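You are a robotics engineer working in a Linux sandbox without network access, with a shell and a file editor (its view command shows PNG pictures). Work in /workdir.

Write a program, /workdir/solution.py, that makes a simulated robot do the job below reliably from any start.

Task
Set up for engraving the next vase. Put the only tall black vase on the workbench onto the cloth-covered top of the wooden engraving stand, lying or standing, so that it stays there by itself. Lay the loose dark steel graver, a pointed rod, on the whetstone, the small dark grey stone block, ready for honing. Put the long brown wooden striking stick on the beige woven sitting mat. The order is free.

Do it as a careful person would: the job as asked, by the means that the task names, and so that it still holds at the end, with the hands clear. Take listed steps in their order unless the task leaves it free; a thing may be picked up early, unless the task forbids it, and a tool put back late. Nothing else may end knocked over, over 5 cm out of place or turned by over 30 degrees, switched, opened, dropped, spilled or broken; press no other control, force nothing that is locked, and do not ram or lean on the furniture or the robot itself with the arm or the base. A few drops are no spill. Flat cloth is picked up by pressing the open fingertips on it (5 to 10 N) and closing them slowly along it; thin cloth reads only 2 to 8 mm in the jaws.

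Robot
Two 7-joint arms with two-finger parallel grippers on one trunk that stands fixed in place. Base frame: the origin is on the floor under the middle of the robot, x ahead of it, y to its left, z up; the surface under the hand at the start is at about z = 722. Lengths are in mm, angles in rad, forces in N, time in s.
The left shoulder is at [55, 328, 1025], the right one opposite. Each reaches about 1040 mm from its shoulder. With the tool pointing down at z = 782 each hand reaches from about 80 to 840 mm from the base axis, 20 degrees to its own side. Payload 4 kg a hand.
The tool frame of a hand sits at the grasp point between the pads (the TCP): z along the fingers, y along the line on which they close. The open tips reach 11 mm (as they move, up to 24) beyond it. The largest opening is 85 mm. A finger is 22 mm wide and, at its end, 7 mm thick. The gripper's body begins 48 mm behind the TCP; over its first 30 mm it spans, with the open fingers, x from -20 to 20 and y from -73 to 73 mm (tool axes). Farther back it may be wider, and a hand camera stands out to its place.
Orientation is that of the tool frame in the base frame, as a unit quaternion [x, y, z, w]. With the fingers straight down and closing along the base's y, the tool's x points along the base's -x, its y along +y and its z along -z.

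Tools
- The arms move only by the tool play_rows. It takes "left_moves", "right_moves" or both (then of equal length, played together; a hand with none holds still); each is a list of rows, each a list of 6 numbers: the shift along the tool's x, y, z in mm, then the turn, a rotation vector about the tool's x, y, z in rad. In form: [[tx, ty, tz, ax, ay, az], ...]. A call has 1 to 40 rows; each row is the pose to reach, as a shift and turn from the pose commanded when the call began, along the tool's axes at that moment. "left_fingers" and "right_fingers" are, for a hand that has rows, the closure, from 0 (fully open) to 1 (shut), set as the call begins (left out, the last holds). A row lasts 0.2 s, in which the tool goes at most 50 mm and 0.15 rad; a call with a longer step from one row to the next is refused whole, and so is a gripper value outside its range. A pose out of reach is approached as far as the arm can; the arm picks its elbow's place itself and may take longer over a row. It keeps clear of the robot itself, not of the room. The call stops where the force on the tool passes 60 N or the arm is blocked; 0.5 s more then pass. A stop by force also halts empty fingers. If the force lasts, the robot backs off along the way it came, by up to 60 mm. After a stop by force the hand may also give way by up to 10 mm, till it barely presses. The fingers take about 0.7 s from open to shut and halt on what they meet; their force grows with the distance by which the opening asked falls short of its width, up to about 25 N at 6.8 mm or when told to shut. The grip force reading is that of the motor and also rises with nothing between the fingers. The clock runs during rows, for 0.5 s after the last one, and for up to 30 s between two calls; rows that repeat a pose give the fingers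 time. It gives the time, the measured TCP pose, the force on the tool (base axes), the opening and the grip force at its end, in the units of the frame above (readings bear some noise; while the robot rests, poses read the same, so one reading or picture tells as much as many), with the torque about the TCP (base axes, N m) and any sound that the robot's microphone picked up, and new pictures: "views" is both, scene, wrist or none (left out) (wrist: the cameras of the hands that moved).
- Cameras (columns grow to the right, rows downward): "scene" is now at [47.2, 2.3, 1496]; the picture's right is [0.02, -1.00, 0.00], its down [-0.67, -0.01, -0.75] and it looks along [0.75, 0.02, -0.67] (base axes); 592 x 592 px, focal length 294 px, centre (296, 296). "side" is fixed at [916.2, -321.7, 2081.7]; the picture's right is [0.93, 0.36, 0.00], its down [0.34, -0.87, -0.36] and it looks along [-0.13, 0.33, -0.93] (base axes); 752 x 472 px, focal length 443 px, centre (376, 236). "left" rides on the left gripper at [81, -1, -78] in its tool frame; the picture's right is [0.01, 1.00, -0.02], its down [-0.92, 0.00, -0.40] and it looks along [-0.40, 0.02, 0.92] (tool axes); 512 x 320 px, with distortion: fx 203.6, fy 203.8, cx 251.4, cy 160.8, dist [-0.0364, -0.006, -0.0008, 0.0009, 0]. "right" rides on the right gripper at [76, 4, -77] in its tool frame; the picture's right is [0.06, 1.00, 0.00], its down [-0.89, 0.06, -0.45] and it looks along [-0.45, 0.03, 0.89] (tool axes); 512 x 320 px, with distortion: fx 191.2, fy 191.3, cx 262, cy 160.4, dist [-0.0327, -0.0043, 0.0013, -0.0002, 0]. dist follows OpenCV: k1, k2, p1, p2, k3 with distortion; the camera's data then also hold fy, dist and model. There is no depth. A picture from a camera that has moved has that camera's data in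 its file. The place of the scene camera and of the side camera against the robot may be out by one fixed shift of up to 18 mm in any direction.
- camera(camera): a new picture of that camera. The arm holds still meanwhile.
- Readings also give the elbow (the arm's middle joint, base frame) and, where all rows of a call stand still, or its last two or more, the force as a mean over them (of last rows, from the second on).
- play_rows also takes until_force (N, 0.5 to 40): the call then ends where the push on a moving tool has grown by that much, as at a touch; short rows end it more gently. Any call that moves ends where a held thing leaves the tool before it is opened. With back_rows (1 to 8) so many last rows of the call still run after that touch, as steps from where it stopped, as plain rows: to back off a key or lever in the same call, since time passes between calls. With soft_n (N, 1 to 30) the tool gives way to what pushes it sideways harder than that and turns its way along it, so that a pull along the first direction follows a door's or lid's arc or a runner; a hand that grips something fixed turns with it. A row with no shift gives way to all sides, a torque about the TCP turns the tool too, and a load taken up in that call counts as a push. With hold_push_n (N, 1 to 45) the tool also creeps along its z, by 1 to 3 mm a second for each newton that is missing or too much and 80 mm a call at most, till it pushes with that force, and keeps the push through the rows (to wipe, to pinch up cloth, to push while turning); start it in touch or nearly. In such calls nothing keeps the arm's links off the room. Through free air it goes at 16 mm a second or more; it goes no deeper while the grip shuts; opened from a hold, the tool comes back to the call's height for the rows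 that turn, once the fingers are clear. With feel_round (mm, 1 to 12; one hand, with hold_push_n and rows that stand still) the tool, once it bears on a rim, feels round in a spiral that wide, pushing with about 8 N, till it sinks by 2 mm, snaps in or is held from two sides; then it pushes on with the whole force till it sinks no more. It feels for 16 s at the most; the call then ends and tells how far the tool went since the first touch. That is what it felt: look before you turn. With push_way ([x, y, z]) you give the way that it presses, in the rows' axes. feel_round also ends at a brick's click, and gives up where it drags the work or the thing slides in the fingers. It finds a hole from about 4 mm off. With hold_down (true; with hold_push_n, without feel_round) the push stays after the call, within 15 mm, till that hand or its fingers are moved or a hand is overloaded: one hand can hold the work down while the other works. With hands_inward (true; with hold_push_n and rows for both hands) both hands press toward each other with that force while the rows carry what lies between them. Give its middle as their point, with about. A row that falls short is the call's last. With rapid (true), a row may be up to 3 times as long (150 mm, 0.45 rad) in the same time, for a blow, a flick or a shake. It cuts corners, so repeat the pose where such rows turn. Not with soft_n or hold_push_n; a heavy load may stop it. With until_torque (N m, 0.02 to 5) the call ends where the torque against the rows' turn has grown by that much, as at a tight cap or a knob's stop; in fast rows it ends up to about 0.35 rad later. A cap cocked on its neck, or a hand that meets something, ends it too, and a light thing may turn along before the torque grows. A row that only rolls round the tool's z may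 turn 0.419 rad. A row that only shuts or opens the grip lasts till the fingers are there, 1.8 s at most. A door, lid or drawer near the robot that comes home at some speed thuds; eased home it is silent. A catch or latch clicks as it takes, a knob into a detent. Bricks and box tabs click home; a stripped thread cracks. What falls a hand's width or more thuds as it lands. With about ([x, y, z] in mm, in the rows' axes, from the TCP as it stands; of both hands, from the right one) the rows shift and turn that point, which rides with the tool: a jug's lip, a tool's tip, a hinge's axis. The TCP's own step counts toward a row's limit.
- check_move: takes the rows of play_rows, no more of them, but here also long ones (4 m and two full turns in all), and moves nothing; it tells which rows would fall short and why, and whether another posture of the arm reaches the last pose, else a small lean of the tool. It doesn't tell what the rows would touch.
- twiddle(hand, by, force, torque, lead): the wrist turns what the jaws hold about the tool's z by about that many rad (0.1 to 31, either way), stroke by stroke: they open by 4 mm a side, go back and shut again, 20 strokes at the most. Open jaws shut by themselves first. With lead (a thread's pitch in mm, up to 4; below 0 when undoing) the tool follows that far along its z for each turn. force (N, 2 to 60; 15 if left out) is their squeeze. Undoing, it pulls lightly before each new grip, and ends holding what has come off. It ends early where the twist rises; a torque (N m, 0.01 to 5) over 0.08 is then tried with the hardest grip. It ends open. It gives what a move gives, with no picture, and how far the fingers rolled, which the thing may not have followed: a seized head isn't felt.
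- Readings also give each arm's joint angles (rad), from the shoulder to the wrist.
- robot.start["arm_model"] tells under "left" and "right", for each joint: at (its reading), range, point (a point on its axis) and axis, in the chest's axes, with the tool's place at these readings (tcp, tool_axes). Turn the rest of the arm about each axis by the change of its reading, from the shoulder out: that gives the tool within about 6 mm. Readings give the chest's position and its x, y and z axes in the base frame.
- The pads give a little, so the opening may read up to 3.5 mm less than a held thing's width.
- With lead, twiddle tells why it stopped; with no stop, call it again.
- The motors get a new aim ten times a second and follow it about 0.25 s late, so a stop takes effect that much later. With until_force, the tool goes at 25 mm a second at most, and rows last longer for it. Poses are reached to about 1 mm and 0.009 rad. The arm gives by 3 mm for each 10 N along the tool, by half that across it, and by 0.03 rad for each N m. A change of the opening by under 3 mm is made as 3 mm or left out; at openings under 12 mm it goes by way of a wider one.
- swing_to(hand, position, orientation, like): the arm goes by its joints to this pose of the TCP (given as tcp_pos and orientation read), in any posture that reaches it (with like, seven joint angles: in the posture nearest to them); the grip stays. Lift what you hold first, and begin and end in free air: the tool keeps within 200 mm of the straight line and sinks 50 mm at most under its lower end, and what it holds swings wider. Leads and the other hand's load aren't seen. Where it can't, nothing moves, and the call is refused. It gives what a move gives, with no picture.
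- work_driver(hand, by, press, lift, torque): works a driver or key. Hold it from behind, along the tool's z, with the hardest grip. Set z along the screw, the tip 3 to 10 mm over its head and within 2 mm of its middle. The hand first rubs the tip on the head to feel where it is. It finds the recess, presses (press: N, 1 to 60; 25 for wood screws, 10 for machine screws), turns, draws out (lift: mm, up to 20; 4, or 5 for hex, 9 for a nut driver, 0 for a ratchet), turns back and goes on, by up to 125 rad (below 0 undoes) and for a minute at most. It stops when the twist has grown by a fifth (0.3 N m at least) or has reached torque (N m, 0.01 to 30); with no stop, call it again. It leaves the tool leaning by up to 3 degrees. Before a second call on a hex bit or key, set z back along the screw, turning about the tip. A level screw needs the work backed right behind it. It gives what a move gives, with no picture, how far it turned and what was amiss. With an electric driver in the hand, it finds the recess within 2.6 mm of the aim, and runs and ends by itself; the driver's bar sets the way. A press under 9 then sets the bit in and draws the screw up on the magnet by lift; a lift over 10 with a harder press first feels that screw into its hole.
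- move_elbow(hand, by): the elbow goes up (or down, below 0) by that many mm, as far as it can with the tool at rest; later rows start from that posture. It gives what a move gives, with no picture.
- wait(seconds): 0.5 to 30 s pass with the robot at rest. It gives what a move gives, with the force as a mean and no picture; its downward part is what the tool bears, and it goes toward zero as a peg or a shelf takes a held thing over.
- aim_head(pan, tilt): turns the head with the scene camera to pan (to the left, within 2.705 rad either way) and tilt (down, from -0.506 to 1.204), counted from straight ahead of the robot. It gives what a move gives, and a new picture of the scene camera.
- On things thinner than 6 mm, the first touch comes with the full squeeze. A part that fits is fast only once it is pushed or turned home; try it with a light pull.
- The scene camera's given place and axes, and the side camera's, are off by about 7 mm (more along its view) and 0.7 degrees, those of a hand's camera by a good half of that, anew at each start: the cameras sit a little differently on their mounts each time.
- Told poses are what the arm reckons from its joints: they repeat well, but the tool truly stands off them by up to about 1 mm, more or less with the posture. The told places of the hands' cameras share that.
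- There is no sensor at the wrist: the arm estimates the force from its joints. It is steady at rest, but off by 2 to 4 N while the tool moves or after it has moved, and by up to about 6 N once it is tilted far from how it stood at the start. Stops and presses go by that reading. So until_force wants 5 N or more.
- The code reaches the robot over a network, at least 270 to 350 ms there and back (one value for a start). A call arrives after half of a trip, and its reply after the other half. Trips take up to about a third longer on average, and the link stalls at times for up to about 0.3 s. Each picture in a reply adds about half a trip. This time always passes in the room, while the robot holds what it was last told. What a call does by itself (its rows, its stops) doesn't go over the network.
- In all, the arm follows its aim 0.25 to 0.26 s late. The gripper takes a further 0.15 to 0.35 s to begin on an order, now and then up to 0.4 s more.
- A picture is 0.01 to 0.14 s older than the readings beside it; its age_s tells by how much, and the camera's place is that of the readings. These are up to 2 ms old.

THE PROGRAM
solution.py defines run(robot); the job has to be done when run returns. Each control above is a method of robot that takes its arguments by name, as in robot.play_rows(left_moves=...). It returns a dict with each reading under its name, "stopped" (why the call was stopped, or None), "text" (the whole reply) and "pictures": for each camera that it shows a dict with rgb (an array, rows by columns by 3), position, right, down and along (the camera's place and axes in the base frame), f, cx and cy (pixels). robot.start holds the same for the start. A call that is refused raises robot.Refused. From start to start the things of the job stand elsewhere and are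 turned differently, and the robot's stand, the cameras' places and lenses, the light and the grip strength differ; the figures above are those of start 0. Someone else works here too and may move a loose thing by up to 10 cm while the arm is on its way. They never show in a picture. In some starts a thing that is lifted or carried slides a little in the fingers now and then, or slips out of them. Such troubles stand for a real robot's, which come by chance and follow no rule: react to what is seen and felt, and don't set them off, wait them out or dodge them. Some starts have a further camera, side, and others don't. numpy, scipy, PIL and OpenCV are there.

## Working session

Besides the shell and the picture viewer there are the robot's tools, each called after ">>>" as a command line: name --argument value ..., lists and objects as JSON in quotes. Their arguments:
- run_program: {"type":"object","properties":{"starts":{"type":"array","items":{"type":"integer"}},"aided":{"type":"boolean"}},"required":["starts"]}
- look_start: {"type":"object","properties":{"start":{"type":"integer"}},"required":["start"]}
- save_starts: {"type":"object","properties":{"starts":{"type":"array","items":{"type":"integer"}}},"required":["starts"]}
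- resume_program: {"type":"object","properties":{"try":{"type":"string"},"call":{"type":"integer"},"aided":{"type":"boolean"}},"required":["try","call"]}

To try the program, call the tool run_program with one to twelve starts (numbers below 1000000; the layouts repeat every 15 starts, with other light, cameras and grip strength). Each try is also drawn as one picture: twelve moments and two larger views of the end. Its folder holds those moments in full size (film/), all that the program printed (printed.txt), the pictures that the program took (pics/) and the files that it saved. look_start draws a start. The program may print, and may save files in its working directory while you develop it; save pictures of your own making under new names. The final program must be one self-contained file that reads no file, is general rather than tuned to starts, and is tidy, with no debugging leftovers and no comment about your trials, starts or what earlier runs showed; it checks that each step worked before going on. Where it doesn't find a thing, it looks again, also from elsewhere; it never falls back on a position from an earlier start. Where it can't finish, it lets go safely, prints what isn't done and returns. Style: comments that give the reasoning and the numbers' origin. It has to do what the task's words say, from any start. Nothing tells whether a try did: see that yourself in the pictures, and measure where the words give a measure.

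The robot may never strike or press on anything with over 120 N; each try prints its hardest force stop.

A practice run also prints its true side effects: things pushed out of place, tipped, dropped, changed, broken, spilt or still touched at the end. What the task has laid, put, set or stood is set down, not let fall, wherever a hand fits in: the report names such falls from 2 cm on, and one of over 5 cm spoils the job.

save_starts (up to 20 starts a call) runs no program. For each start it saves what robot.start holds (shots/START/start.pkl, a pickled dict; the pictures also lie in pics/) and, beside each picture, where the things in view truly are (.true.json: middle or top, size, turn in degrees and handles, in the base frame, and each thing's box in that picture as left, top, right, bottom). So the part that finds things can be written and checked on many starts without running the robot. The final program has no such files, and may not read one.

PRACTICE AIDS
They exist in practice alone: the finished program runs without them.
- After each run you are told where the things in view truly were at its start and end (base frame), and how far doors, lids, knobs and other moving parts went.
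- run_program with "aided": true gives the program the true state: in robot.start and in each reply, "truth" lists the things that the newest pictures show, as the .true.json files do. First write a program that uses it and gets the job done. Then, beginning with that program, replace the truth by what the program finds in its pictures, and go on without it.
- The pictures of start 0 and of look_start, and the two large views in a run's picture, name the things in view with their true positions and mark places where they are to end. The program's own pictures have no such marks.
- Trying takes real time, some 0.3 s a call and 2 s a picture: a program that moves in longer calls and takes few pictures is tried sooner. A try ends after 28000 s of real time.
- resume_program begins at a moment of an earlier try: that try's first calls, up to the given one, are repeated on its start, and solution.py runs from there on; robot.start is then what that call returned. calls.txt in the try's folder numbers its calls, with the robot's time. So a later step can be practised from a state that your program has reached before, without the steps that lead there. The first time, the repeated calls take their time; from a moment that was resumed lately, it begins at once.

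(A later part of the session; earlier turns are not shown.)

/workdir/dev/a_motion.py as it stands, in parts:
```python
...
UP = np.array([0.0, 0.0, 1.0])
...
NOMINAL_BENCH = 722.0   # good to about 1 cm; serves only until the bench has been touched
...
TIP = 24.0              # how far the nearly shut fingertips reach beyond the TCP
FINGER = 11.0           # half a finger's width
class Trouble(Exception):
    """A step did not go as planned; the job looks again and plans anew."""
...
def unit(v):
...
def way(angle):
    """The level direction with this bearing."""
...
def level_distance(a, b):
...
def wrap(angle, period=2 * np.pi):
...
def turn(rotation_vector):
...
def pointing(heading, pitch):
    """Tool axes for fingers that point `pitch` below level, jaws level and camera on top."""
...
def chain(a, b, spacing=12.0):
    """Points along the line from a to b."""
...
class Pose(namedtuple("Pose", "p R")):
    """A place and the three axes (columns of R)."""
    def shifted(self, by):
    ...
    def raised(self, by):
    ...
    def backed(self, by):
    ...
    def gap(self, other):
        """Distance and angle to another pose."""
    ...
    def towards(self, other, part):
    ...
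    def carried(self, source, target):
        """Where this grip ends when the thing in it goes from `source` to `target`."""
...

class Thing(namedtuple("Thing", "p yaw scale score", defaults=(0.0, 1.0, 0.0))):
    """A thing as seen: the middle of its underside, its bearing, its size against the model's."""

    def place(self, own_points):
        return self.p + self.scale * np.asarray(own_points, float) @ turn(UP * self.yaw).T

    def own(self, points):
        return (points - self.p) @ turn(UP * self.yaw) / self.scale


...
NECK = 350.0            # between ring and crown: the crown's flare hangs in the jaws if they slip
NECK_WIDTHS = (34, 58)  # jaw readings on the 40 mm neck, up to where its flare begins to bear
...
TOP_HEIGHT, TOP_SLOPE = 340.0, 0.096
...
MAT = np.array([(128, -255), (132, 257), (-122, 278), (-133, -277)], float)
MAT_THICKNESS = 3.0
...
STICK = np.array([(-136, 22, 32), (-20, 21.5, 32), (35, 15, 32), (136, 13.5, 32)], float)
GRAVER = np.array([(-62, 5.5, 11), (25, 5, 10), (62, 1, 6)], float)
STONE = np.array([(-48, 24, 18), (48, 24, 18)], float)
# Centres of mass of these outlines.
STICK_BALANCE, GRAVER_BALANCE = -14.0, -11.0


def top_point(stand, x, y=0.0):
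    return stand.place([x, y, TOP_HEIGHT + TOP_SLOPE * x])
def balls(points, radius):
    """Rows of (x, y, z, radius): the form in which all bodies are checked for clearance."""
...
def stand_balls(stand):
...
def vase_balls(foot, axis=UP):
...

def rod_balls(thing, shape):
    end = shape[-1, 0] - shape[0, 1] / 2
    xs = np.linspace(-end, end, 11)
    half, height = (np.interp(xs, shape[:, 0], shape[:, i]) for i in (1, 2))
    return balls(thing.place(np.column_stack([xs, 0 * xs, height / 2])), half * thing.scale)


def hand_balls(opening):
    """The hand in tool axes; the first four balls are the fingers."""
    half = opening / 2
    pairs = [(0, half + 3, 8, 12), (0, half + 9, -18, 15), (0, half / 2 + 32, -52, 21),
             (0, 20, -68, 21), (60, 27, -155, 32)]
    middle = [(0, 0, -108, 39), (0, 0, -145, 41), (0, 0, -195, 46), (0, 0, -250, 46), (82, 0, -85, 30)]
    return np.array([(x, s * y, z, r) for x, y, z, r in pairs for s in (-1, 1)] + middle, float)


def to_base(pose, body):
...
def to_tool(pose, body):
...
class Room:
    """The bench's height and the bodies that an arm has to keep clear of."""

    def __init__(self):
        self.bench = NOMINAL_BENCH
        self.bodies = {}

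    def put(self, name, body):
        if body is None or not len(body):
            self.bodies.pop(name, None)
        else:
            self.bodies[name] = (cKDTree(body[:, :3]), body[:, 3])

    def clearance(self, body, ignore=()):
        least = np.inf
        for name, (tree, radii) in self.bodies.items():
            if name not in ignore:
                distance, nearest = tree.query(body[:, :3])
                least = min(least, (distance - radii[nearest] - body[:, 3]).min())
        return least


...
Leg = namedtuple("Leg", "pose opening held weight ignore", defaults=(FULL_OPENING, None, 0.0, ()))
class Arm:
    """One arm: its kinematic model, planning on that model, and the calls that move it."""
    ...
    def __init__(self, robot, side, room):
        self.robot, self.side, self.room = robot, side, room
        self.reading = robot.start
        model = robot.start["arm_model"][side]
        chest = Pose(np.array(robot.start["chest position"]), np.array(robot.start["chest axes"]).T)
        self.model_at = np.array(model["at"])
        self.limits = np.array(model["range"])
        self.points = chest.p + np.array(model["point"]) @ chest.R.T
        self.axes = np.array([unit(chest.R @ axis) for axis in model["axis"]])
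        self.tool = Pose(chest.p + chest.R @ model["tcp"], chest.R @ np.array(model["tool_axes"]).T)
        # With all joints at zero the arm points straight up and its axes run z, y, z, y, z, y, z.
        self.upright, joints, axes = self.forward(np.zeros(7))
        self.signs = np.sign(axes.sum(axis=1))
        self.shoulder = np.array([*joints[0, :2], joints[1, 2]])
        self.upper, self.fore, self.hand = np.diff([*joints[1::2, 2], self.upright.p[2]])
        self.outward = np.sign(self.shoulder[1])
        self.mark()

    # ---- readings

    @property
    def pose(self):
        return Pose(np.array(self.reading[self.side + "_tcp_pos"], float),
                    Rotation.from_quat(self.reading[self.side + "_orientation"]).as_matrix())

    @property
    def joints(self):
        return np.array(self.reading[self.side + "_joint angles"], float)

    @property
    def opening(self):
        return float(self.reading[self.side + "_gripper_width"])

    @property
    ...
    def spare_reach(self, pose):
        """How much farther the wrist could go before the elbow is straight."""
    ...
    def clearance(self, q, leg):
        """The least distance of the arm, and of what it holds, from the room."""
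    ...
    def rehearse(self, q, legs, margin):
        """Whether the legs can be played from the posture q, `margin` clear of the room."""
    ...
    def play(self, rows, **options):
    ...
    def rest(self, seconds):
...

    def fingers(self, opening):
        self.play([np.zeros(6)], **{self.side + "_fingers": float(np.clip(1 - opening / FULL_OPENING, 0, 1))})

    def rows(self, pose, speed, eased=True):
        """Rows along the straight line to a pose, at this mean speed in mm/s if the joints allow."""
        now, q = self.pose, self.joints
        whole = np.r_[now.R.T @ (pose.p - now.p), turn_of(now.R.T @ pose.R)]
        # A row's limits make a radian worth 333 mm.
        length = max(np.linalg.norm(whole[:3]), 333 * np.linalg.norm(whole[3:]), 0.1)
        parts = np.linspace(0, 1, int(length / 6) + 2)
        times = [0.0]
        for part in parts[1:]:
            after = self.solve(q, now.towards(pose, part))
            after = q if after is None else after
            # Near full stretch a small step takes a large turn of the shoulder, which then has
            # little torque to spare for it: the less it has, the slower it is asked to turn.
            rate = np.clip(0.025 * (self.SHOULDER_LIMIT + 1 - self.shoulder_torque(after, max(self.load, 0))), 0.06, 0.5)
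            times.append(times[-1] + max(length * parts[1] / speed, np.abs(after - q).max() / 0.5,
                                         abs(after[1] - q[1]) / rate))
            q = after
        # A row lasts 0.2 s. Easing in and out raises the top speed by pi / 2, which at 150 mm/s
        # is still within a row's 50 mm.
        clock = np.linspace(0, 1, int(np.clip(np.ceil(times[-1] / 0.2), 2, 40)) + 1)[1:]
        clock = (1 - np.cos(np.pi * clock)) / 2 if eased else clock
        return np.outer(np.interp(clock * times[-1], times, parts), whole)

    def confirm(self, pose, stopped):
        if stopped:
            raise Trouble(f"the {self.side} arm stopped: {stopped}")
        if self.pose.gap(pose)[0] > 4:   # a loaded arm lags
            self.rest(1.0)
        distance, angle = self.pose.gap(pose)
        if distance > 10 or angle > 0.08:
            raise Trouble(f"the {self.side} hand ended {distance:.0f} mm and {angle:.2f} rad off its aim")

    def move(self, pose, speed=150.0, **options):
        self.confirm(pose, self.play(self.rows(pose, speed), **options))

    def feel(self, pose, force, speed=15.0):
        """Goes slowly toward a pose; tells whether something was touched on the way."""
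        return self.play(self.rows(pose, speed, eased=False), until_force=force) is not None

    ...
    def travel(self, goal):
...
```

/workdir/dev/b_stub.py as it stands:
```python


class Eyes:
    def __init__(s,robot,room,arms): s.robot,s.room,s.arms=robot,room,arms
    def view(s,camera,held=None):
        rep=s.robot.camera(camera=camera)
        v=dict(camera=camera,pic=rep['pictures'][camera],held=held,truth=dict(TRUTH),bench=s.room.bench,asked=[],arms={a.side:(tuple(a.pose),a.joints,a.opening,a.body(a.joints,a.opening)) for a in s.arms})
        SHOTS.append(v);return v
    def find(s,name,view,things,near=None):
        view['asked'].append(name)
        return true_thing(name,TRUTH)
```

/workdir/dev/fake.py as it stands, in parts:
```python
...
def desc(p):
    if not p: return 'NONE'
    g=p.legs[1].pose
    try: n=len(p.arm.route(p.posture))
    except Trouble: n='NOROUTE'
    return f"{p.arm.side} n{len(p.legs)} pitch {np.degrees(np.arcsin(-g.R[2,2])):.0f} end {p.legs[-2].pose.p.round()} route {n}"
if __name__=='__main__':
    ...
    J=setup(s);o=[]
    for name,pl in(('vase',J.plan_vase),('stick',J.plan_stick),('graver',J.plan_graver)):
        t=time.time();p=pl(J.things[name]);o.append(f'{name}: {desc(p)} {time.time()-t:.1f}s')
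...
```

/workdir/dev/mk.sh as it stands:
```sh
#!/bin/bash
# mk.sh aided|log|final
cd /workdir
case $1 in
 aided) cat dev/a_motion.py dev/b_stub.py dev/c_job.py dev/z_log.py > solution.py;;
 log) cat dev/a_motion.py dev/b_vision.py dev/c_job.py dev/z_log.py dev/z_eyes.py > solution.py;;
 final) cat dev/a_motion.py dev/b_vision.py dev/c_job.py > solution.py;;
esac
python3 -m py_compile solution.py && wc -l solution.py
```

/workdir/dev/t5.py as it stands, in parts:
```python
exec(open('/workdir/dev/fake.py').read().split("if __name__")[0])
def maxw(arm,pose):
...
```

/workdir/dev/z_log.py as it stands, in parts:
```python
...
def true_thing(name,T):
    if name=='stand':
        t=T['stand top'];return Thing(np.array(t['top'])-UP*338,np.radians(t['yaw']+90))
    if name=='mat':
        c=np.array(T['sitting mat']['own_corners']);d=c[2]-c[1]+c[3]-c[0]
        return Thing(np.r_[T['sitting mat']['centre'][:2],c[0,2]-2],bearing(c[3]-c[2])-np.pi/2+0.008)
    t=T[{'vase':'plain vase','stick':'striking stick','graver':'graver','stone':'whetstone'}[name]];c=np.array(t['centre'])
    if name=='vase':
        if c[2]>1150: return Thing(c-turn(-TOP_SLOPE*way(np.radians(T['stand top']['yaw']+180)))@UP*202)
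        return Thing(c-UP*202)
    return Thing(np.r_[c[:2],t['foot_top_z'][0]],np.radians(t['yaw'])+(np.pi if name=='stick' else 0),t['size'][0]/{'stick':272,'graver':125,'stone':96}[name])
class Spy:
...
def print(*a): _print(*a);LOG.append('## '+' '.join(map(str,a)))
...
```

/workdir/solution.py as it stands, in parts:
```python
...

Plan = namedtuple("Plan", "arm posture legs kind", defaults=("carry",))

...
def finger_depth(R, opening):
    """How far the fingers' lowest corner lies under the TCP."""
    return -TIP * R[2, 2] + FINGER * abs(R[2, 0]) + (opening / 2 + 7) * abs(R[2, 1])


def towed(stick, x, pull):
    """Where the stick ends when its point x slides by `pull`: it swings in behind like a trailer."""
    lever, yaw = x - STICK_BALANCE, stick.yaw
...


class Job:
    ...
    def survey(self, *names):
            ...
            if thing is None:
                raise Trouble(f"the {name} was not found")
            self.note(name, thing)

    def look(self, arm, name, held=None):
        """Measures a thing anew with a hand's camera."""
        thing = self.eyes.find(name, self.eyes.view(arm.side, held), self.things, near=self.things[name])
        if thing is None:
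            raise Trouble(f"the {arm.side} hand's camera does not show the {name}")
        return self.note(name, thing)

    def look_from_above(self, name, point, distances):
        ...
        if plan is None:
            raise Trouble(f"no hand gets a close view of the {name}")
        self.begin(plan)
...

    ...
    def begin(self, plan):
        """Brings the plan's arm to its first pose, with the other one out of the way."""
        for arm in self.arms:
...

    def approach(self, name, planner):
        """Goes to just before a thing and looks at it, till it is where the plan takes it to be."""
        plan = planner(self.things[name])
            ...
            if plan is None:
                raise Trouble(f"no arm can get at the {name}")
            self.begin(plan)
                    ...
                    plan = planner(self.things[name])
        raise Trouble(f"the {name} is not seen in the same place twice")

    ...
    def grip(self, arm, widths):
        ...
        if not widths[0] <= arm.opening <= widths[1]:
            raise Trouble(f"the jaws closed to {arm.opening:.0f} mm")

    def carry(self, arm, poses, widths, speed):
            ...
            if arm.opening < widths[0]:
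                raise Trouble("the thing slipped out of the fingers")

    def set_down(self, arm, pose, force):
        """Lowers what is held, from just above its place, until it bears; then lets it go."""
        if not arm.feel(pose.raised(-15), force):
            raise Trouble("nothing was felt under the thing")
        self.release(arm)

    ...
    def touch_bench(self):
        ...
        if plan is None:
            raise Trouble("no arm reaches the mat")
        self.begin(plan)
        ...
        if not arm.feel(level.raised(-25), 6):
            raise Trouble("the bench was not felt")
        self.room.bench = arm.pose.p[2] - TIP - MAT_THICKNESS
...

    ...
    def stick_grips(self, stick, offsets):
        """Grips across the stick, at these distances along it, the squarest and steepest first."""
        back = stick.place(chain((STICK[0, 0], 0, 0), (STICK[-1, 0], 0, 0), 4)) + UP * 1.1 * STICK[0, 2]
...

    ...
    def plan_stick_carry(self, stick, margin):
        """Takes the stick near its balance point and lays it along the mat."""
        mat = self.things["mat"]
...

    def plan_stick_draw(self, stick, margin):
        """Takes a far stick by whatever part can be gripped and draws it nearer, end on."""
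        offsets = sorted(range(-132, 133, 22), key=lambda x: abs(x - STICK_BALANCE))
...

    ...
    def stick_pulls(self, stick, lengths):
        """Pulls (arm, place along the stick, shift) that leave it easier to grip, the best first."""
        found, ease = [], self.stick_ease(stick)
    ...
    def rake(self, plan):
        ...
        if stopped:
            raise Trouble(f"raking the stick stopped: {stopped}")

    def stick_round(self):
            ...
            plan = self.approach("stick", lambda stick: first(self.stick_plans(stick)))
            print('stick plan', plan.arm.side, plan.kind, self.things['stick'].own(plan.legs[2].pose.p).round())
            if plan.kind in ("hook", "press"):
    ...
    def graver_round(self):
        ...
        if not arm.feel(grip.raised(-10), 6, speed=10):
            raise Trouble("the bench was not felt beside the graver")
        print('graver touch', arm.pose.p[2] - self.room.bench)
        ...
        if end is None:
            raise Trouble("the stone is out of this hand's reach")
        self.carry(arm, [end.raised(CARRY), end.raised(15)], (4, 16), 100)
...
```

```bash
cd /workdir && cat > dev/c_job.py <<'EOF'


# ---------------------------------------------------------------- planning

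# An arm, the posture to begin in, the legs from there, and what kind of action they make.
Plan = namedtuple("Plan", "arm posture legs kind", defaults=("carry",))

CARRY = 60.0            # carrying height: low, in case of a slip, yet over the 35 mm of small things
ARMS = ("right", "left")


def first(candidates):
    return next((candidate for candidate in candidates if candidate), None)


def checked(arm, legs, margin, kind="carry"):
    posture = arm.plan(legs, margin)
    return None if posture is None else Plan(arm, posture, legs, kind)


def finger_depth(R, opening):
    """How far the fingers' lowest corner lies under the TCP."""
    return -TIP * R[2, 2] + FINGER * abs(R[2, 0]) + (opening / 2 + 7) * abs(R[2, 1])


def towed(stick, x, pull):
    """Where the stick ends when its point x slides by `pull`: it swings in behind like a trailer."""
    lever, yaw = x - STICK_BALANCE, stick.yaw
    for _ in range(10):   # 75 mm is its radius of gyration, about its length over the root of 12
        yaw += pull @ way(yaw + np.pi / 2) / 10 * lever / (lever ** 2 + 75 ** 2)
    return stick._replace(p=stick.place([x, 0, 0]) + pull - way(yaw) * x * stick.scale, yaw=yaw)


class Planner:
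    """Chooses arms, grips and ways for the things as last seen. It moves nothing."""

    def __init__(self, room, arms):
        self.room, self.arms, self.things = room, arms, room.things
        self.vase_weight = 13.0   # a hollow brass vase of this size, on the heavy side, until weighed

    def nearest_arms(self, point):
        return sorted(self.arms, key=lambda arm: level_distance(arm.shoulder, point))

    def view(self, point, distances):
        """A pose from which a hand's camera looks down on a point."""
        def plans():
            for distance, arm, pitch, skew in itertools.product(
                    distances, self.nearest_arms(point), (0.75, 0.55, 1.0, 0.35, 1.3), (0, 0.3, -0.3)):
                # The camera sits 80 mm above and behind the TCP. A point 0.2 rad under the line
                # of the fingers shows in the free upper half of its picture.
                heading = arm.heading(point) + skew
                R, sight = pointing(heading, pitch), pointing(heading, pitch + 0.2)[:, 2]
                yield checked(arm, [Leg(Pose(point - sight * distance - R @ [80, 0, -78], R))], 45)
        return first(plans())

    def bench(self):
        """The way down to the near half of the mat, which the stand does not overhang."""
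        def plans():
            for x, y in itertools.product((-50, -80), (0, 80, -80)):
                spot = self.things["mat"].place([x, y, 0]) + UP * TIP
                for arm in self.nearest_arms(spot):
                    pose = Pose(spot, pointing(arm.heading(spot), np.pi / 2))
                    yield checked(arm, [Leg(pose.raised(100), 0), Leg(pose.raised(30), 0), Leg(pose, 0)], 25)
        return first(plans())

    # ---- the vase

    def vase_holds(self, arm, foot, skews):
        """Legs that take the neck of a vase standing on `foot` from the side, and lift it."""
        lean = self.room.lean(foot)
        for skew in skews:
            # With the neck 5 mm beyond the TCP it is on the pads, and the crown clears the camera.
            grip = Pose(foot + lean @ UP * NECK * self.things["vase"].scale,
                        lean @ pointing(arm.heading(foot) + skew, 0)).backed(5)
            held = Leg(grip, 45, to_tool(grip, vase_balls(foot, lean @ UP)), self.vase_weight,
                       ["vase", "stone", "stick", "stand"])
            legs = [Leg(grip.backed(120), ignore=["vase"]), Leg(grip, ignore=["vase"]),
                    held, held._replace(pose=grip.raised(CARRY), ignore=["vase"])]
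            if arm.plan(legs, 15) is not None:
                yield legs

    def vase_carry(self, arm, foot, target):
        skews = (0, 0.35, -0.35, 0.7, -0.7, 1.0, -1.0)
        ends = list(itertools.islice(self.vase_holds(arm, target, skews), 2))
        for (start, grip, _, lift), (away, _, down, above) in itertools.product(
                itertools.islice(self.vase_holds(arm, foot, skews), 2 if ends else 0), ends):
            high = lift._replace(pose=lift.pose.raised(above.pose.p[2] - lift.pose.p[2]))
            lift = lift._replace(ignore=down.ignore)
            plan = checked(arm, [start, grip, lift, high, above, down, away], 15)
            if plan:
                return plan
        return None

    def vase(self, vase):
        """Onto the stand; where no arm bears the vase at both ends, onto the mat for the other."""
        stand, mat = self.things["stand"], self.things["mat"]
        # The top has a shallow groove along its middle, in which the foot would rock. The flats
        # on either side, behind the cord, carry it well.
        targets = [top_point(stand, x, y) for x in (-65, -85) for y in (50, -56)]
        plan = first(self.vase_carry(arm, vase.p, target) for target in targets[::2] for arm in self.arms)
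        if plan:
            return plan
        stops = [mat.place([x, y, MAT_THICKNESS]) for x in (-50, 0, 50) for y in range(-180, 181, 60)]
        stops = [stop for stop in stops if level_distance(stop, vase.p) > 60]
        giver = self.nearest_arms(vase.p)[0]
        if first(self.vase_holds(giver, vase.p, (0, 0.35, -0.35))):
            for stop in sorted(stops, key=lambda stop: level_distance(stop, vase.p)):
                if first(self.vase_carry(self.nearest_arms(target)[0], stop, target) for target in targets[::2]):
                    plan = self.vase_carry(giver, vase.p, stop)
                    if plan:
                        return plan
        return first(self.vase_carry(arm, vase.p, target) for target in targets[1::2] for arm in self.arms)

    # ---- the stick

    def stick_grips(self, stick, offsets):
        """Grips across the stick, at these distances along it, the squarest and steepest first."""
        xs = np.linspace(*stick.shape[[0, -1], 0], 70)
        back = stick.place(np.column_stack([xs, 0 * xs, 1.1 * stick.section(xs)[1]]))
        choices = itertools.product(enumerate(offsets), np.radians([90, 75, 60, 50, 42, 36, 31, 26, 21, 17]),
                                    (0, 0.12, -0.12), (0, 0.12, -0.12), (0, np.pi))
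        for (_, offset), pitch, lean, skew, sense in sorted(
                choices, key=lambda c: 0.3 * c[0][0] - np.sin(c[1]) + 3 * abs(c[2]) + 4 * abs(c[3])):
            heading = stick.yaw + sense + skew
            R = turn(way(heading) * lean) @ pointing(heading, pitch)
            grip = Pose(stick.place([offset, 0, 0]) + UP * (finger_depth(R, 75) + 5), R)
            if all(arm.spare_reach(grip) < 4 for arm in self.arms):
                continue
            # A flat hand must not come down on the part of the stick that lies under its palm.
            x, y, z = ((back - grip.p) @ R).T
            if not ((z < -46) & (x > -21) | (z < -78) & (np.hypot(x, y) < 40)).any():
                yield grip

    @staticmethod
    def stick_legs(stick, grip, lift, stops=()):
        """In to a grip and up; then by way of the stops, down at the last of them and away."""
        legs = [Leg(grip.backed(55).raised(50), 75), Leg(grip, 75, ignore=["stick"])]
        poses = [grip.raised(lift)] + [grip.carried(stick, stop).raised(lift) for stop in stops]
        if stops:
            poses.append(poses[-1].raised(-lift))
        legs += [Leg(pose, 40, to_tool(grip, rod_balls(stick)), 2.0, ["stick"]) for pose in poses]   # wood: 2 N
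        return legs + [Leg(poses[-1].backed(50).raised(50), ignore=["stick"])] if stops else legs

    def stick_carry(self, stick, margin):
        """Takes the stick near its balance point and lays it along the mat."""
        mat = self.things["mat"]
        # First out from beside the stand, then across in front of it.
        out = mat.place([-5, min(mat.own(stick.p)[1], -200), 0])
        takes = ((arm, grip) for grip in self.stick_grips(stick, STICK_BALANCE + np.array([0, -20, 20, -40, 40]))
                 for arm in self.nearest_arms(grip.p) if checked(arm, self.stick_legs(stick, grip, CARRY), margin))
        for arm, grip in itertools.islice(takes, 5):
            # The mat is 260 mm deep: turned by up to 0.6 rad the stick still lies wholly on it.
            for skew, y, sense, part in itertools.product((0, 0.3, -0.3, 0.6, -0.6), (0, -60, 60), (1, -1), (0.5, 0, 1)):
                laid = Thing(mat.place([-5, y, MAT_THICKNESS]), mat.yaw + sense * np.pi / 2 + skew)
                spin = wrap(laid.yaw - stick.yaw)
                if abs(spin) < 2.2:
                    via = Thing(out, stick.yaw + part * spin)
                    plan = checked(arm, self.stick_legs(stick, grip, CARRY, [via, laid]), margin)
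                    if plan:
                        return plan
        return None

    def stick_draw(self, stick, margin):
        """Takes a far stick by whatever part can be gripped and draws it nearer, end on."""
        offsets = sorted(range(-132, 133, 22), key=lambda x: abs(x - STICK_BALANCE))
        takes = ((arm, grip) for grip in self.stick_grips(stick, offsets)
                 for arm in self.nearest_arms(grip.p) if checked(arm, self.stick_legs(stick, grip, 12), margin))
        for arm, grip in itertools.islice(takes, 5):
            # At 880 mm from the shoulder the hand can come down on the stick at 60 degrees.
            for reach, aside, part in itertools.product((880, 920), (0, 0.05, -0.05, 0.1, -0.1), (1, 0.5, 0)):
                heading = arm.heading(stick.p) + aside
                drawn = stick._replace(p=arm.shoulder * [1, 1, 0] + way(heading) * reach + UP * stick.p[2],
                                       yaw=stick.yaw + part * wrap(heading - stick.yaw, np.pi))
                if self.room.clearance(rod_balls(drawn), ("stick", *ARMS)) > 70:
                    plan = checked(arm, self.stick_legs(stick, grip, 12, [drawn]), margin, "draw")
                    if plan:
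                        return plan
        return None

    def stick_ease(self, stick):
        """The reach and room to spare for a good grip on the stick; 40 mm are plenty."""
        middle = stick.place([STICK_BALANCE, 0, STICK[0, 2]])
        grips = [Pose(middle, pointing(stick.yaw + sense, 0.75)) for sense in (0, np.pi)]
        return max(min(40, max(arm.spare_reach(grip) for arm in self.arms),
                       self.room.clearance(to_base(grip, hand_balls(75)), ("stick", *ARMS))) for grip in grips)

    def stick_pulls(self, stick, lengths):
        """Pulls (arm, place along the stick, shift) that leave it easier to grip, the best first."""
        found, ease = [], self.stick_ease(stick)
        for arm, x, aside, length in itertools.product(
                self.arms, (-112, -80, -45, 20, 50, 80, 112), (0, 0.45, -0.45, 0.9, -0.9), lengths):
            pull = -way(arm.heading(stick.place([x, 0, 0])) + aside) * length
            after = towed(stick, x, pull)
            body = rod_balls(after)
            # Sliding, the stick would shove the mat and the scraps beside it: it stays behind them.
            if (self.things["mat"].own(body[:, :3])[:, 0].min() > MAT[0, 0] + 70
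                    and self.room.clearance(body, ("stick", *ARMS)) > 15):
                gain = self.stick_ease(after) - ease - 0.05 * length - 10 * abs(aside)
                if gain > 3:
                    found.append((gain, arm, x, pull))
        return [pull[1:] for pull in sorted(found, key=lambda pull: -pull[0])]

    def stick_rake(self, stick, across, margin):
        """Lays the shut fingertips on the stick, `across` half widths past its middle, and pulls."""
        hooked = across > 1
        far_side = -np.sign(stick.own(self.nearest_arms(stick.p)[0].shoulder)[1])
        for arm, x, pull in self.stick_pulls(stick, (50, 100, 150, 200) if hooked else (55,)):
            # A hook takes the edge that lies behind it; at too flat an angle it would slide along.
            sideways = unit(pull) @ way(stick.yaw + np.pi / 2)
            if hooked and abs(sideways) < 0.45:
                continue
            half, height = stick.section(x)
            spot = stick.place([x, (-np.sign(sideways) if hooked else far_side) * half * across, height])
            for skew, pitch in itertools.product((0, 0.3, -0.3, 0.6, -0.6), np.radians([55, 45, 36, 29, 23, 17])):
                R = pointing(arm.heading(spot) + skew, pitch)
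                on = Pose(spot - R @ [-FINGER, 0, TIP], R)
                poses = on.raised(18), on.raised(-4), on.shifted(pull), on.shifted(pull).raised(70)
                legs = [Leg(on.backed(40).raised(50), 0)] + [Leg(pose, 0, ignore=["stick"]) for pose in poses]
                plan = checked(arm, legs, margin, "rake")
                if plan:
                    return plan
        return None

    def stick(self, stick):
        """The surest way there is to get the stick to the mat, or at least nearer."""
        def plans():
            for margin in (28, 10):
                yield self.stick_carry(stick, margin)
                yield self.stick_draw(stick, margin)
                yield self.stick_rake(stick, 1.6, margin)
            for across in (0.8, 0.4, 0.0, -0.3, -0.6):
                yield self.stick_rake(stick, across, 10)
        return first(plans())

    # ---- the graver

    def graver_layings(self, graver, grip):
        """Legs that lay the graver along the stone, its balance point on the stone's middle."""
        stone = self.things["stone"]
        for skew in (0, 0.25, -0.25):
            for yaw in sorted(stone.yaw + skew + np.array([0, np.pi]), key=lambda yaw: abs(wrap(yaw - graver.yaw))):
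                middle = stone.place([0, 0, STONE[0, 2]]) - way(yaw) * GRAVER_BALANCE
                end = grip.carried(graver, Thing(middle, yaw))
                yield [Leg(end.raised(CARRY), 10), Leg(end, 10, ignore=["stone"]),
                       Leg(end.raised(80), 35, ignore=["stone"])]

    def graver(self, graver):
        for pitch, arm, sense in itertools.product(
                np.radians([90, 78, 102, 65, 115]), self.nearest_arms(self.things["stone"].p), (0, np.pi)):
            R = pointing(graver.yaw + sense, pitch)
            grip = Pose(graver.place([GRAVER_BALANCE, 0, 0]) + UP * (finger_depth(R, 0) + 1), R)
            legs = [Leg(grip.raised(70), 45), Leg(grip, 45, ignore=["stone"]),
                    Leg(grip.raised(CARRY + STONE[0, 2]), 10, ignore=["stone"])]
            plan = first(checked(arm, legs + laying, 10) for laying in self.graver_layings(graver, grip))
            if plan:
                return plan
        return None


# ---------------------------------------------------------------- the job

ROUNDS = 8              # of looking and acting, for each of the three jobs


class Job:
    def __init__(self, robot):
        self.room = Room()
        self.things = self.room.things
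        self.arms = [Arm(robot, side, self.room) for side in ARMS]
        head = robot.start["pictures"]["scene"]["position"]
        self.room.put("head", np.vstack([balls(chain((0, 0, 900), (0, 0, head[2])), 45.0), balls(head, 70.0)]))
        self.eyes = Eyes(robot, self.room, self.arms)
        self.planner = Planner(self.room, self.arms)
        self.way_out = None       # the arm that is among the things, and the leg that takes it out
        self.trail = []           # the poses that the thing in its jaws has come by

    # ---- looking

    def park(self):
        for arm in sorted(self.arms, key=lambda arm: -arm.pose.p[0]):
            arm.park()

    def survey(self, *names):
        self.park()
        view = self.eyes.view("scene")
        for name in names:
            thing = self.eyes.find(name, view)
            if thing is None:
                raise Trouble(f"the {name} was not found")
            self.room.note(name, thing)

    def look(self, arm, name, held=None):
        """Measures a thing anew with a hand's camera."""
        thing = self.eyes.find(name, self.eyes.view(arm.side, held), near=self.things[name])
        if thing is None:
            raise Trouble(f"the {arm.side} hand's camera does not show the {name}")
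        return self.room.note(name, thing)

    def look_from_above(self, name, point):
        plan = self.planner.view(point, (330, 420, 520))
        if plan is None:
            raise Trouble(f"no hand gets a close view of the {name}")
        self.begin(plan)
        return self.look(plan.arm, name)

    # ---- moving among the things

    def begin(self, plan):
        """Brings the plan's arm to its first pose, with the other one out of the way."""
        for arm in self.arms:
            if arm is not plan.arm:
                arm.park()
        plan.arm.travel(plan.posture)
        plan.arm.spread(plan.legs[0].opening)

    def approach(self, name, planner):
        """Goes to just before a thing and looks at it, till it is where the plan takes it to be."""
        planned = self.things[name]
        plan = planner(planned)
        for _ in range(5):
            if plan is None:
                raise Trouble(f"no arm can get at the {name}")
            self.begin(plan)
            arm, before = plan.arm, planned
            planned = self.look(arm, name)
            plan = planner(planned)
            if plan and plan.arm is arm and level_distance(before.p, planned.p) < 35:
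                distance, angle = arm.pose.gap(plan.legs[0].pose)
                if distance < 50 and angle < 0.3 and arm.rehearse(arm.joints, plan.legs, 5):
                    arm.move(plan.legs[0].pose)
                    arm.spread(plan.legs[0].opening)
                    return plan
        raise Trouble(f"the {name} is not seen in the same place twice")

    def go_in(self, plan, name, goal, steps):
        """Closes in on a thing in steps, and makes sure before each that it is still there."""
        arm, start, planned = plan.arm, plan.legs[0], self.things[name]
        self.way_out = (arm, start)
        for step in range(1, steps + 1):
            if arm.feel(start.pose.towards(goal, step / steps), 8, speed=25) and arm.pose.gap(goal)[0] > 14:
                raise Trouble(f"the hand met something on its way to the {name}")
            if level_distance(self.look(arm, name).p, planned.p) > 16:
                raise Trouble(f"the {name} is no longer where it was")
            self.room.note(name, planned)

    def grip(self, arm, widths):
        arm.fingers(0)
        if not widths[0] <= arm.opening <= widths[1]:
            raise Trouble(f"the jaws closed to {arm.opening:.0f} mm")

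    def carry(self, arm, poses, speed):
        for pose in poses:
            self.trail.append(arm.pose)
            arm.move(pose, speed)
            if not arm.holding:
                raise Trouble("the thing slipped out of the fingers")

    def set_down(self, arm, pose, force, away):
        """Lowers what is held, from just above its place, until it bears; then lets it go."""
        if not arm.feel(pose.raised(-12), force):
            raise Trouble("nothing was felt under the thing")
        self.trail, self.way_out = [], (arm, away)
        self.leave()

    def leave(self):
        arm, away = self.way_out
        if arm.holding:   # a little at first, so that the thing settles while the pads still guard it
            arm.fingers(arm.opening + 7)
        arm.spread(away.opening)
        arm.move(away.pose, 50)
        self.way_out = None

    def recover(self):
        """Puts what is still held back where it came from, and takes the hand out."""
        if self.way_out is None:
            return
        arm, start = self.way_out
        while len(self.trail) > 1 and arm.holding:
            arm.move(self.trail.pop(), 60)
        if self.trail and arm.holding:
            arm.feel(self.trail[0].raised(-10), 8, speed=20)
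        elif self.trail:
            self.way_out = (arm, start._replace(pose=arm.pose.raised(40).backed(40), opening=0))
        self.trail = []
        self.leave()

    # ---- the steps

    def touch_bench(self):
        """Finds the bench's height with the shut fingertips."""
        self.survey("mat", "stand", "vase")
        plan = self.planner.bench()
        if plan is None:
            raise Trouble("no arm reaches the mat")
        self.begin(plan)
        arm, (high, low, level) = plan.arm, plan.legs
        self.way_out = (arm, high)
        arm.move(low.pose)
        if not arm.feel(level.pose.raised(-25), 6):
            raise Trouble("the bench was not felt")
        self.room.bench = arm.pose.p[2] - TIP - MAT_THICKNESS
        self.leave()
        self.survey("mat", "stand", "vase", "stick", "stone")
        self.look_from_above("stand", top_point(self.things["stand"], -50))
        return True

    def vase_round(self):
        self.survey("vase")
        if self.room.on_stand(self.things["vase"].p):
            return True
        plan = self.approach("vase", self.planner.vase)
        arm, (_, grip, lift, high, above, down, away) = plan.arm, plan.legs
        # The vase tips at a push of 1 N, far less than the arm feels, and falls once its neck has
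        # been pushed by 85 mm. Steps of 40 mm cannot do that.
        self.go_in(plan, "vase", grip.pose, 3)
        self.grip(arm, NECK_WIDTHS)
        empty = arm.load
        self.carry(arm, [grip.pose.raised(15)], 20)
        arm.rest(0.5)
        weight = arm.load - empty
        print("weight", weight, arm.opening)
        if weight > self.planner.vase_weight + 0.5:
            self.planner.vase_weight = weight + 0.5
            raise Trouble(f"the vase weighs {weight:.0f} N, more than planned for")
        self.carry(arm, [high.pose, above.pose, down.pose.raised(30)], 100)
        self.set_down(arm, down.pose, 9, away)
        self.room.put("vase", to_base(down.pose, down.held))
        return False

    def rake(self, plan):
        arm, (start, above, on, end, away) = plan.arm, plan.legs
        self.go_in(plan, "stick", above.pose, 1)
        # Either the tips come to bear on the stick, or they wedge it nearer and sink behind it.
        bearing_on = arm.feel(on.pose.raised(10 - STICK[0, 2]), 5, speed=10)
        press = dict(hold_push_n=10, push_way=(-UP @ arm.pose.R).tolist()) if bearing_on else {}
        # The whole 8 s of a call: the press follows only slowly if the stick rolls under the tips.
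        pull = (end.pose.p - on.pose.p) * [1, 1, 0]
        stopped = arm.play(arm.rows(arm.pose.shifted(pull), 1, eased=False), **press)
        self.way_out = (arm, away._replace(pose=arm.pose.raised(70).backed(50)))
        if stopped:
            raise Trouble(f"raking the stick stopped: {stopped}")
        arm.move(arm.pose.raised(40).backed(15), 40)
        self.leave()

    def stick_round(self):
        self.survey("mat", "stick")
        stick, mat = self.things["stick"], self.things["mat"]
        ends = mat.own(stick.place(stick.shape[[0, -1]] * [1, 0, 0]))
        if (np.abs(ends[:, :2]) < np.abs(MAT).min(axis=0)).all():
            return True
        self.look_from_above("stick", stick.p)
        for _ in range(5):
            plan = self.approach("stick", self.planner.stick)
            print('stick plan', plan.arm.side, plan.kind, self.things['stick'].own(plan.legs[2].pose.p).round())
            if plan.kind == "rake":
                self.rake(plan)
            else:
                _, grip, *legs, down, away = plan.legs
                self.go_in(plan, "stick", grip.pose, 1)
                self.grip(plan.arm, STICK_WIDTHS)
                self.carry(plan.arm, [leg.pose for leg in legs], 100)
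                self.set_down(plan.arm, down.pose, 7, away)
                self.room.put("stick", to_base(down.pose, down.held))
            if plan.kind == "carry":
                break
            self.look(plan.arm, "stick")
        return False

    def graver_round(self):
        self.survey("stone", "graver")
        graver, stone = self.things["graver"], self.things["stone"]
        balance = stone.own(graver.place([GRAVER_BALANCE, 0, 0]))
        if (np.abs(balance[:2]) < np.abs(STONE[0, :2])).all():
            return True
        self.look_from_above("stone", stone.p)
        plan = self.approach("graver", self.planner.graver)
        arm, (_, grip, high, above, down, away) = plan.arm, plan.legs
        graver = self.things["graver"]
        self.go_in(plan, "graver", grip.pose.raised(15), 1)
        # The rod is only 11 mm thick: feel for the bench, and close just clear of it.
        if not arm.feel(grip.pose.raised(-10), 6, speed=10):
            raise Trouble("the bench was not felt beside the graver")
        arm.move(arm.pose.raised(3))
        self.grip(arm, GRAVER_WIDTHS)
        self.carry(arm, [high.pose, above.pose], 120)
        self.look(arm, "stone", held=to_tool(grip.pose, rod_balls(graver)))
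        layings = sorted(self.planner.graver_layings(graver, grip.pose),
                         key=lambda legs: legs[0].pose.gap(arm.pose)[1] > 1.6)
        laying = first(legs for legs in layings if arm.rehearse(arm.joints, legs, 5))
        if laying is None:
            raise Trouble("the stone is out of this hand's reach")
        above, down, away = laying
        self.carry(arm, [above.pose, down.pose.raised(15)], 100)
        self.set_down(arm, down.pose, 5, away)
        self.look(arm, "graver")
        return False

    # ---- all of it

    def run(self):
        for step in (self.touch_bench, self.vase_round, self.stick_round, self.graver_round):
            for _ in range(5):
                try:
                    self.recover()
                    if step():
                        break
                except Trouble as trouble:
                    print("TROUBLE", trouble)
        self.recover()
        self.park()


def run(robot):
    Job(robot).run()
EOF
python3 - <<'EOF'
p='/workdir/dev/a_motion.py';s=open(p).read()
old=s[s.index('class Thing('):s.index('    def place(')]
new='''class Thing(namedtuple("Thing", "p yaw scale shape score", defaults=(0.0, 1.0, None, 0.0))):
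    """A thing as seen: the middle of its underside, its bearing, its size against its shape's."""

    def section(self, x):
        """A long thing's half width and height at x."""
        return [np.interp(x, self.shape[:, 0], self.shape[:, i]) for i in (1, 2)]

'''
s=s.replace(old,new)
s=s.replace('''GRAVER = np.array([(-62''','''STICK_ON_EDGE = np.array([(-136, 16, 47), (-20, 16, 43), (35, 16, 35), (136, 16, 30)], float)
GRAVER = np.array([(-62''')
s=s.replace('''STICK_BALANCE, GRAVER_BALANCE = -14.0, -11.0
''','''STICK_BALANCE, GRAVER_BALANCE = -14.0, -11.0
# Jaw readings that can be a grip across them.
STICK_WIDTHS, GRAVER_WIDTHS = (20, 54), (4, 16)
''')
old=s[s.index('def rod_balls'):s.index('def hand_balls')]
new='''def rod_balls(thing):
    end = thing.shape[-1, 0] - thing.shape[0, 1] / 2
    xs = np.linspace(-end, end, 11)
    half, height = thing.section(xs)
    return balls(thing.place(np.column_stack([xs, 0 * xs, height / 2])), np.maximum(half, height / 2) * thing.scale)


'''
s=s.replace(old,new)
s=s.replace('''    """The bench's height and the bodies that an arm has to keep clear of."""

    def __init__(self):
        self.bench = NOMINAL_BENCH
        self.bodies = {}
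''','''    """The bench's height, the things as last seen, and the bodies that an arm keeps clear of."""

    def __init__(self):
        self.bench = NOMINAL_BENCH
        self.things = {}
        self.bodies = {}

    def note(self, name, thing):
        self.things[name] = thing
        if name == "stand":
            self.put(name, stand_balls(thing))
        elif name == "vase":
            self.put(name, vase_balls(thing.p, self.lean(thing.p) @ UP))
        elif name in ("stick", "stone"):
            self.put(name, rod_balls(thing))
        return thing

    def on_stand(self, foot):
        return foot[2] > self.bench + TOP_HEIGHT / 2

    def lean(self, foot):
        """The turn from upright of a vase that stands here: on the stand it leans with the top."""
        return turn(-TOP_SLOPE * way(self.things["stand"].yaw + np.pi / 2)) if self.on_stand(foot) else np.eye(3)
''')
s=s.replace('''    @property
    def load(self):''','''    @property
    def holding(self):
        return self.shut and self.opening > 3

    @property
    def load(self):''')
s=s.replace('''        self.reading = robot.start
''','''        self.reading = robot.start
        self.shut = False
''')
s=s.replace('''    def fingers(self, opening):
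''','''    def fingers(self, opening):
        self.shut = opening == 0
''')
s=s.replace('''    def rows(self, pose''','''    def spread(self, opening):
        if abs(self.opening - opening) > 3:
            self.fingers(opening)

    def rows(self, pose''')
old=s[s.index('    def confirm'):s.index('    def feel')]
new='''    def confirm(self, pose, stopped):
        if not stopped and self.pose.gap(pose)[0] > 4:    # a loaded arm lags
            self.rest(1.0)
        if not stopped and self.pose.gap(pose)[0] > 4:    # after a press the rows begin off the hand's place
            stopped = self.play(self.rows(pose, 30))
        if stopped:
            raise Trouble(f"the {self.side} arm stopped: {stopped}")
        distance, angle = self.pose.gap(pose)
        if distance > 12 or angle > 0.08:
            raise Trouble(f"the {self.side} hand ended {distance:.0f} mm and {angle:.2f} rad off its aim")

    def move(self, pose, speed=150.0):
        self.confirm(pose, self.play(self.rows(pose, speed)))

'''
s=s.replace(old,new)
open(p,'w').write(s)
p='/workdir/dev/b_stub.py';s=open(p).read()
s=s.replace('def find(s,name,view,things,near=None)','def find(s,name,view,near=None)').replace("view['asked'].append(name)","view['asked'].append(name);view['near']=None if near is None else tuple(near)")
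open(p,'w').write(s)
p='/workdir/dev/z_log.py';s=open(p).read()
s=s.replace("t['size'][0]/{'stick':272,'graver':125,'stone':96}[name])","t['size'][0]/{'stick':272,'graver':125,'stone':96}[name],{'stick':STICK_ON_EDGE if 45<t['tilt']<135 else STICK,'graver':GRAVER,'stone':STONE}[name])")
open(p,'w').write(s)
p='/workdir/dev/fake.py';s=open(p).read()
s=s.replace('J.note','J.room.note').replace('J.plan_vase','J.planner.vase').replace('J.plan_stick','J.planner.stick').replace('J.plan_graver','J.planner.graver').replace("n{len(p.legs)}","{p.kind}")
open(p,'w').write(s)
EOF
timeout 500 python3 dev/fake.py
```

```text
0 vase: NONE 14.8s | stick: left rake pitch 29 end [879.  12. 773.] route 2 4.5s | graver: right carry pitch 90 end [ 632. -315.  766.] route 1 0.1s
1 vase: NONE 9.3s | stick: right rake pitch 45 end [ 893. -137.  785.] route 1 0.3s | graver: right carry pitch 90 end [ 690. -398.  773.] route 1 0.0s
2 vase: NONE 15.1s | stick: left draw pitch 36 end [775. -17. 746.] route 2 2.5s | graver: right carry pitch 90 end [ 431. -316.  758.] route 1 0.1s
3 vase: NONE 12.1s | stick: right carry pitch 36 end [616.  87. 763.] route 1 0.1s | graver: right carry pitch 90 end [ 665. -273.  772.] route 1 0.1s
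4 vase: NONE 15.2s | stick: right rake pitch 29 end [ 843. -197.  765.] route 1 0.3s | graver: right carry pitch 90 end [ 659. -364.  755.] route 1 0.1s
5 vase: NONE 9.8s | stick: right carry pitch 36 end [ 629. -183.  754.] route 1 0.1s | graver: right carry pitch 90 end [ 706. -617.  766.] route 1 0.0s
6 vase: NONE 13.5s | stick: right draw pitch 31 end [754. -62. 739.] route 1 0.2s | graver: right carry pitch 90 end [ 717. -237.  755.] route 1 0.0s
7 vase: NONE 13.1s | stick: right carry pitch 31 end [639. 213. 762.] route 1 0.1s | graver: right carry pitch 90 end [ 707. -248.  771.] route 1 0.1s
8 vase: NONE 12.9s | stick: left carry pitch 36 end [621. 317. 757.] route 2 1.5s | graver: right carry pitch 90 end [ 673. -108.  766.] route 1 0.1s
9 vase: NONE 12.8s | stick: left rake pitch 36 end [917. 273. 784.] route 2 1.9s | graver: right carry pitch 90 end [724. -71. 774.] route 1 0.1s
10 vase: NONE 15.6s | stick: right draw pitch 21 end [749.  27. 738.] route 1 0.2s | graver: right carry pitch 90 end [ 681. -140.  757.] route 1 0.1s
11 vase: NONE 9.4s | stick: right rake pitch 36 end [ 842. -139.  774.] route 1 0.3s | graver: right carry pitch 90 end [ 638. -299.  765.] route 1 0.1s
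12 vase: NONE 9.0s | stick: right rake pitch 45 end [ 859. -400.  772.] route 1 0.3s | graver: right carry pitch 90 end [ 428. -575.  756.] route 1 0.1s
13 vase: NONE 14.6s | stick: left carry pitch 50 end [604. 280. 759.] route 2 0.9s | graver: right carry pitch 90 end [ 700. -207.  769.] route 1 0.0s
14 vase: NONE 8.7s | stick: right rake pitch 17 end [ 995. -131.  777.] route 1 1.3s | graver: right carry pitch 90 end [ 660. -330.  769.] route 1 0.1s
```

```bash
cd /workdir && python3 - <<'EOF'
p='/workdir/dev/c_job.py';s=open(p).read()
s=s.replace('held, held._replace(pose=grip.raised(CARRY), ignore=["vase"])]','held, held._replace(pose=grip.raised(CARRY))]')
s=s.replace('''            high = lift._replace(pose=lift.pose.raised(above.pose.p[2] - lift.pose.p[2]))
            lift = lift._replace(ignore=down.ignore)
            plan = checked(arm, [start, grip, lift, high, above, down, away], 15)
''','''            high = lift._replace(pose=lift.pose.raised(above.pose.p[2] - lift.pose.p[2]), ignore=["vase"])
            plan = checked(arm, [start, grip, lift, high, above._replace(ignore=["vase"]), down, away], 15)
''')
open(p,'w').write(s)
EOF
timeout 500 python3 dev/fake.py | cut -c1-75; dev/mk.sh aided
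```

```text
0 vase: right carry pitch -0 end [ 647.  -31. 1075.] route 1 1.0s | stick: 
1 vase: right carry pitch -0 end [ 679.  -93. 1081.] route 1 1.1s | stick: 
2 vase: right carry pitch -0 end [ 634.    0. 1066.] route 1 1.1s | stick: 
3 vase: right carry pitch -0 end [ 666.  -40. 1080.] route 1 0.8s | stick: 
4 vase: right carry pitch -0 end [ 659.  -52. 1063.] route 1 0.8s | stick: 
5 vase: right carry pitch -0 end [ 884. -170. 1405.] route 1 19.2s | stick:
6 vase: right carry pitch -0 end [ 697.   31. 1065.] route 1 0.9s | stick: 
7 vase: right carry pitch -0 end [ 707.   44. 1080.] route 1 1.0s | stick: 
8 vase: right carry pitch -0 end [ 672.  120. 1074.] route 1 1.0s | stick: 
9 vase: right carry pitch -0 end [ 665.  218. 1082.] route 1 1.4s | stick: 
10 vase: right carry pitch -0 end [ 662.  101. 1067.] route 1 1.4s | stick:
11 vase: right carry pitch -0 end [ 668.  -29. 1074.] route 1 1.0s | stick:
12 vase: right carry pitch -0 end [ 874.  -64. 1395.] route 1 1.0s | stick:
13 vase: right carry pitch -0 end [ 675.   91. 1079.] route 1 1.1s | stick:
14 vase: right carry pitch -0 end [ 675.  -98. 1079.] route 1 1.2s | stick:
1093 solution.py
```

```bash
cd /workdir && python3 - <<'EOF'
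p='/workdir/dev/c_job.py';s=open(p).read()
old=s[s.index("        # The top has a shallow groove"):s.index("    # ---- the stick")]
new='''        giver = self.nearest_arms(vase.p)[0]
        stops = sorted((mat.place([x, y, MAT_THICKNESS]) for x in (-50, 0, 50) for y in range(-180, 181, 60)),
                       key=lambda stop: level_distance(stop, vase.p))

        def plans():
            # The top has a shallow groove along its middle, in which the foot would rock. The
            # flats on either side of it, behind the cord, carry it well.
            for y, x in itertools.product((50, -56), (-65, -85)):
                target = top_point(stand, x, y)
                taker = self.nearest_arms(target)[0]
                yield from (self.vase_carry(arm, vase.p, target) for arm in self.nearest_arms(target))
                if taker is not giver and first(self.vase_holds(taker, target)) and first(self.vase_holds(giver, vase.p)):
                    yield from (self.vase_carry(giver, vase.p, stop) for stop in stops
                                if self.vase_carry(taker, stop, target))
        return first(plans())

'''
s=s.replace(old,new)
s=s.replace("def vase_holds(self, arm, foot, skews):","def vase_holds(self, arm, foot):").replace("        for skew in skews:\n","        for skew in (0, 0.35, -0.35, 0.7, -0.7, 1.0, -1.0):\n").replace("        skews = (0, 0.35, -0.35, 0.7, -0.7, 1.0, -1.0)\n","").replace("target, skews)","target)").replace("foot, skews)","foot)")
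open(p,'w').write(s)
EOF
timeout 500 python3 dev/fake.py | cut -c1-72 | sed -n '6p;13p;1p'; dev/mk.sh aided
```

```text
0 vase: right carry pitch -0 end [ 647.  -31. 1075.] route 1 0.8s | stic
5 vase: right carry pitch -0 end [ 884. -170. 1405.] route 1 1.5s | stic
12 vase: right carry pitch -0 end [ 874.  -64. 1395.] route 1 0.9s | sti
1091 solution.py
```

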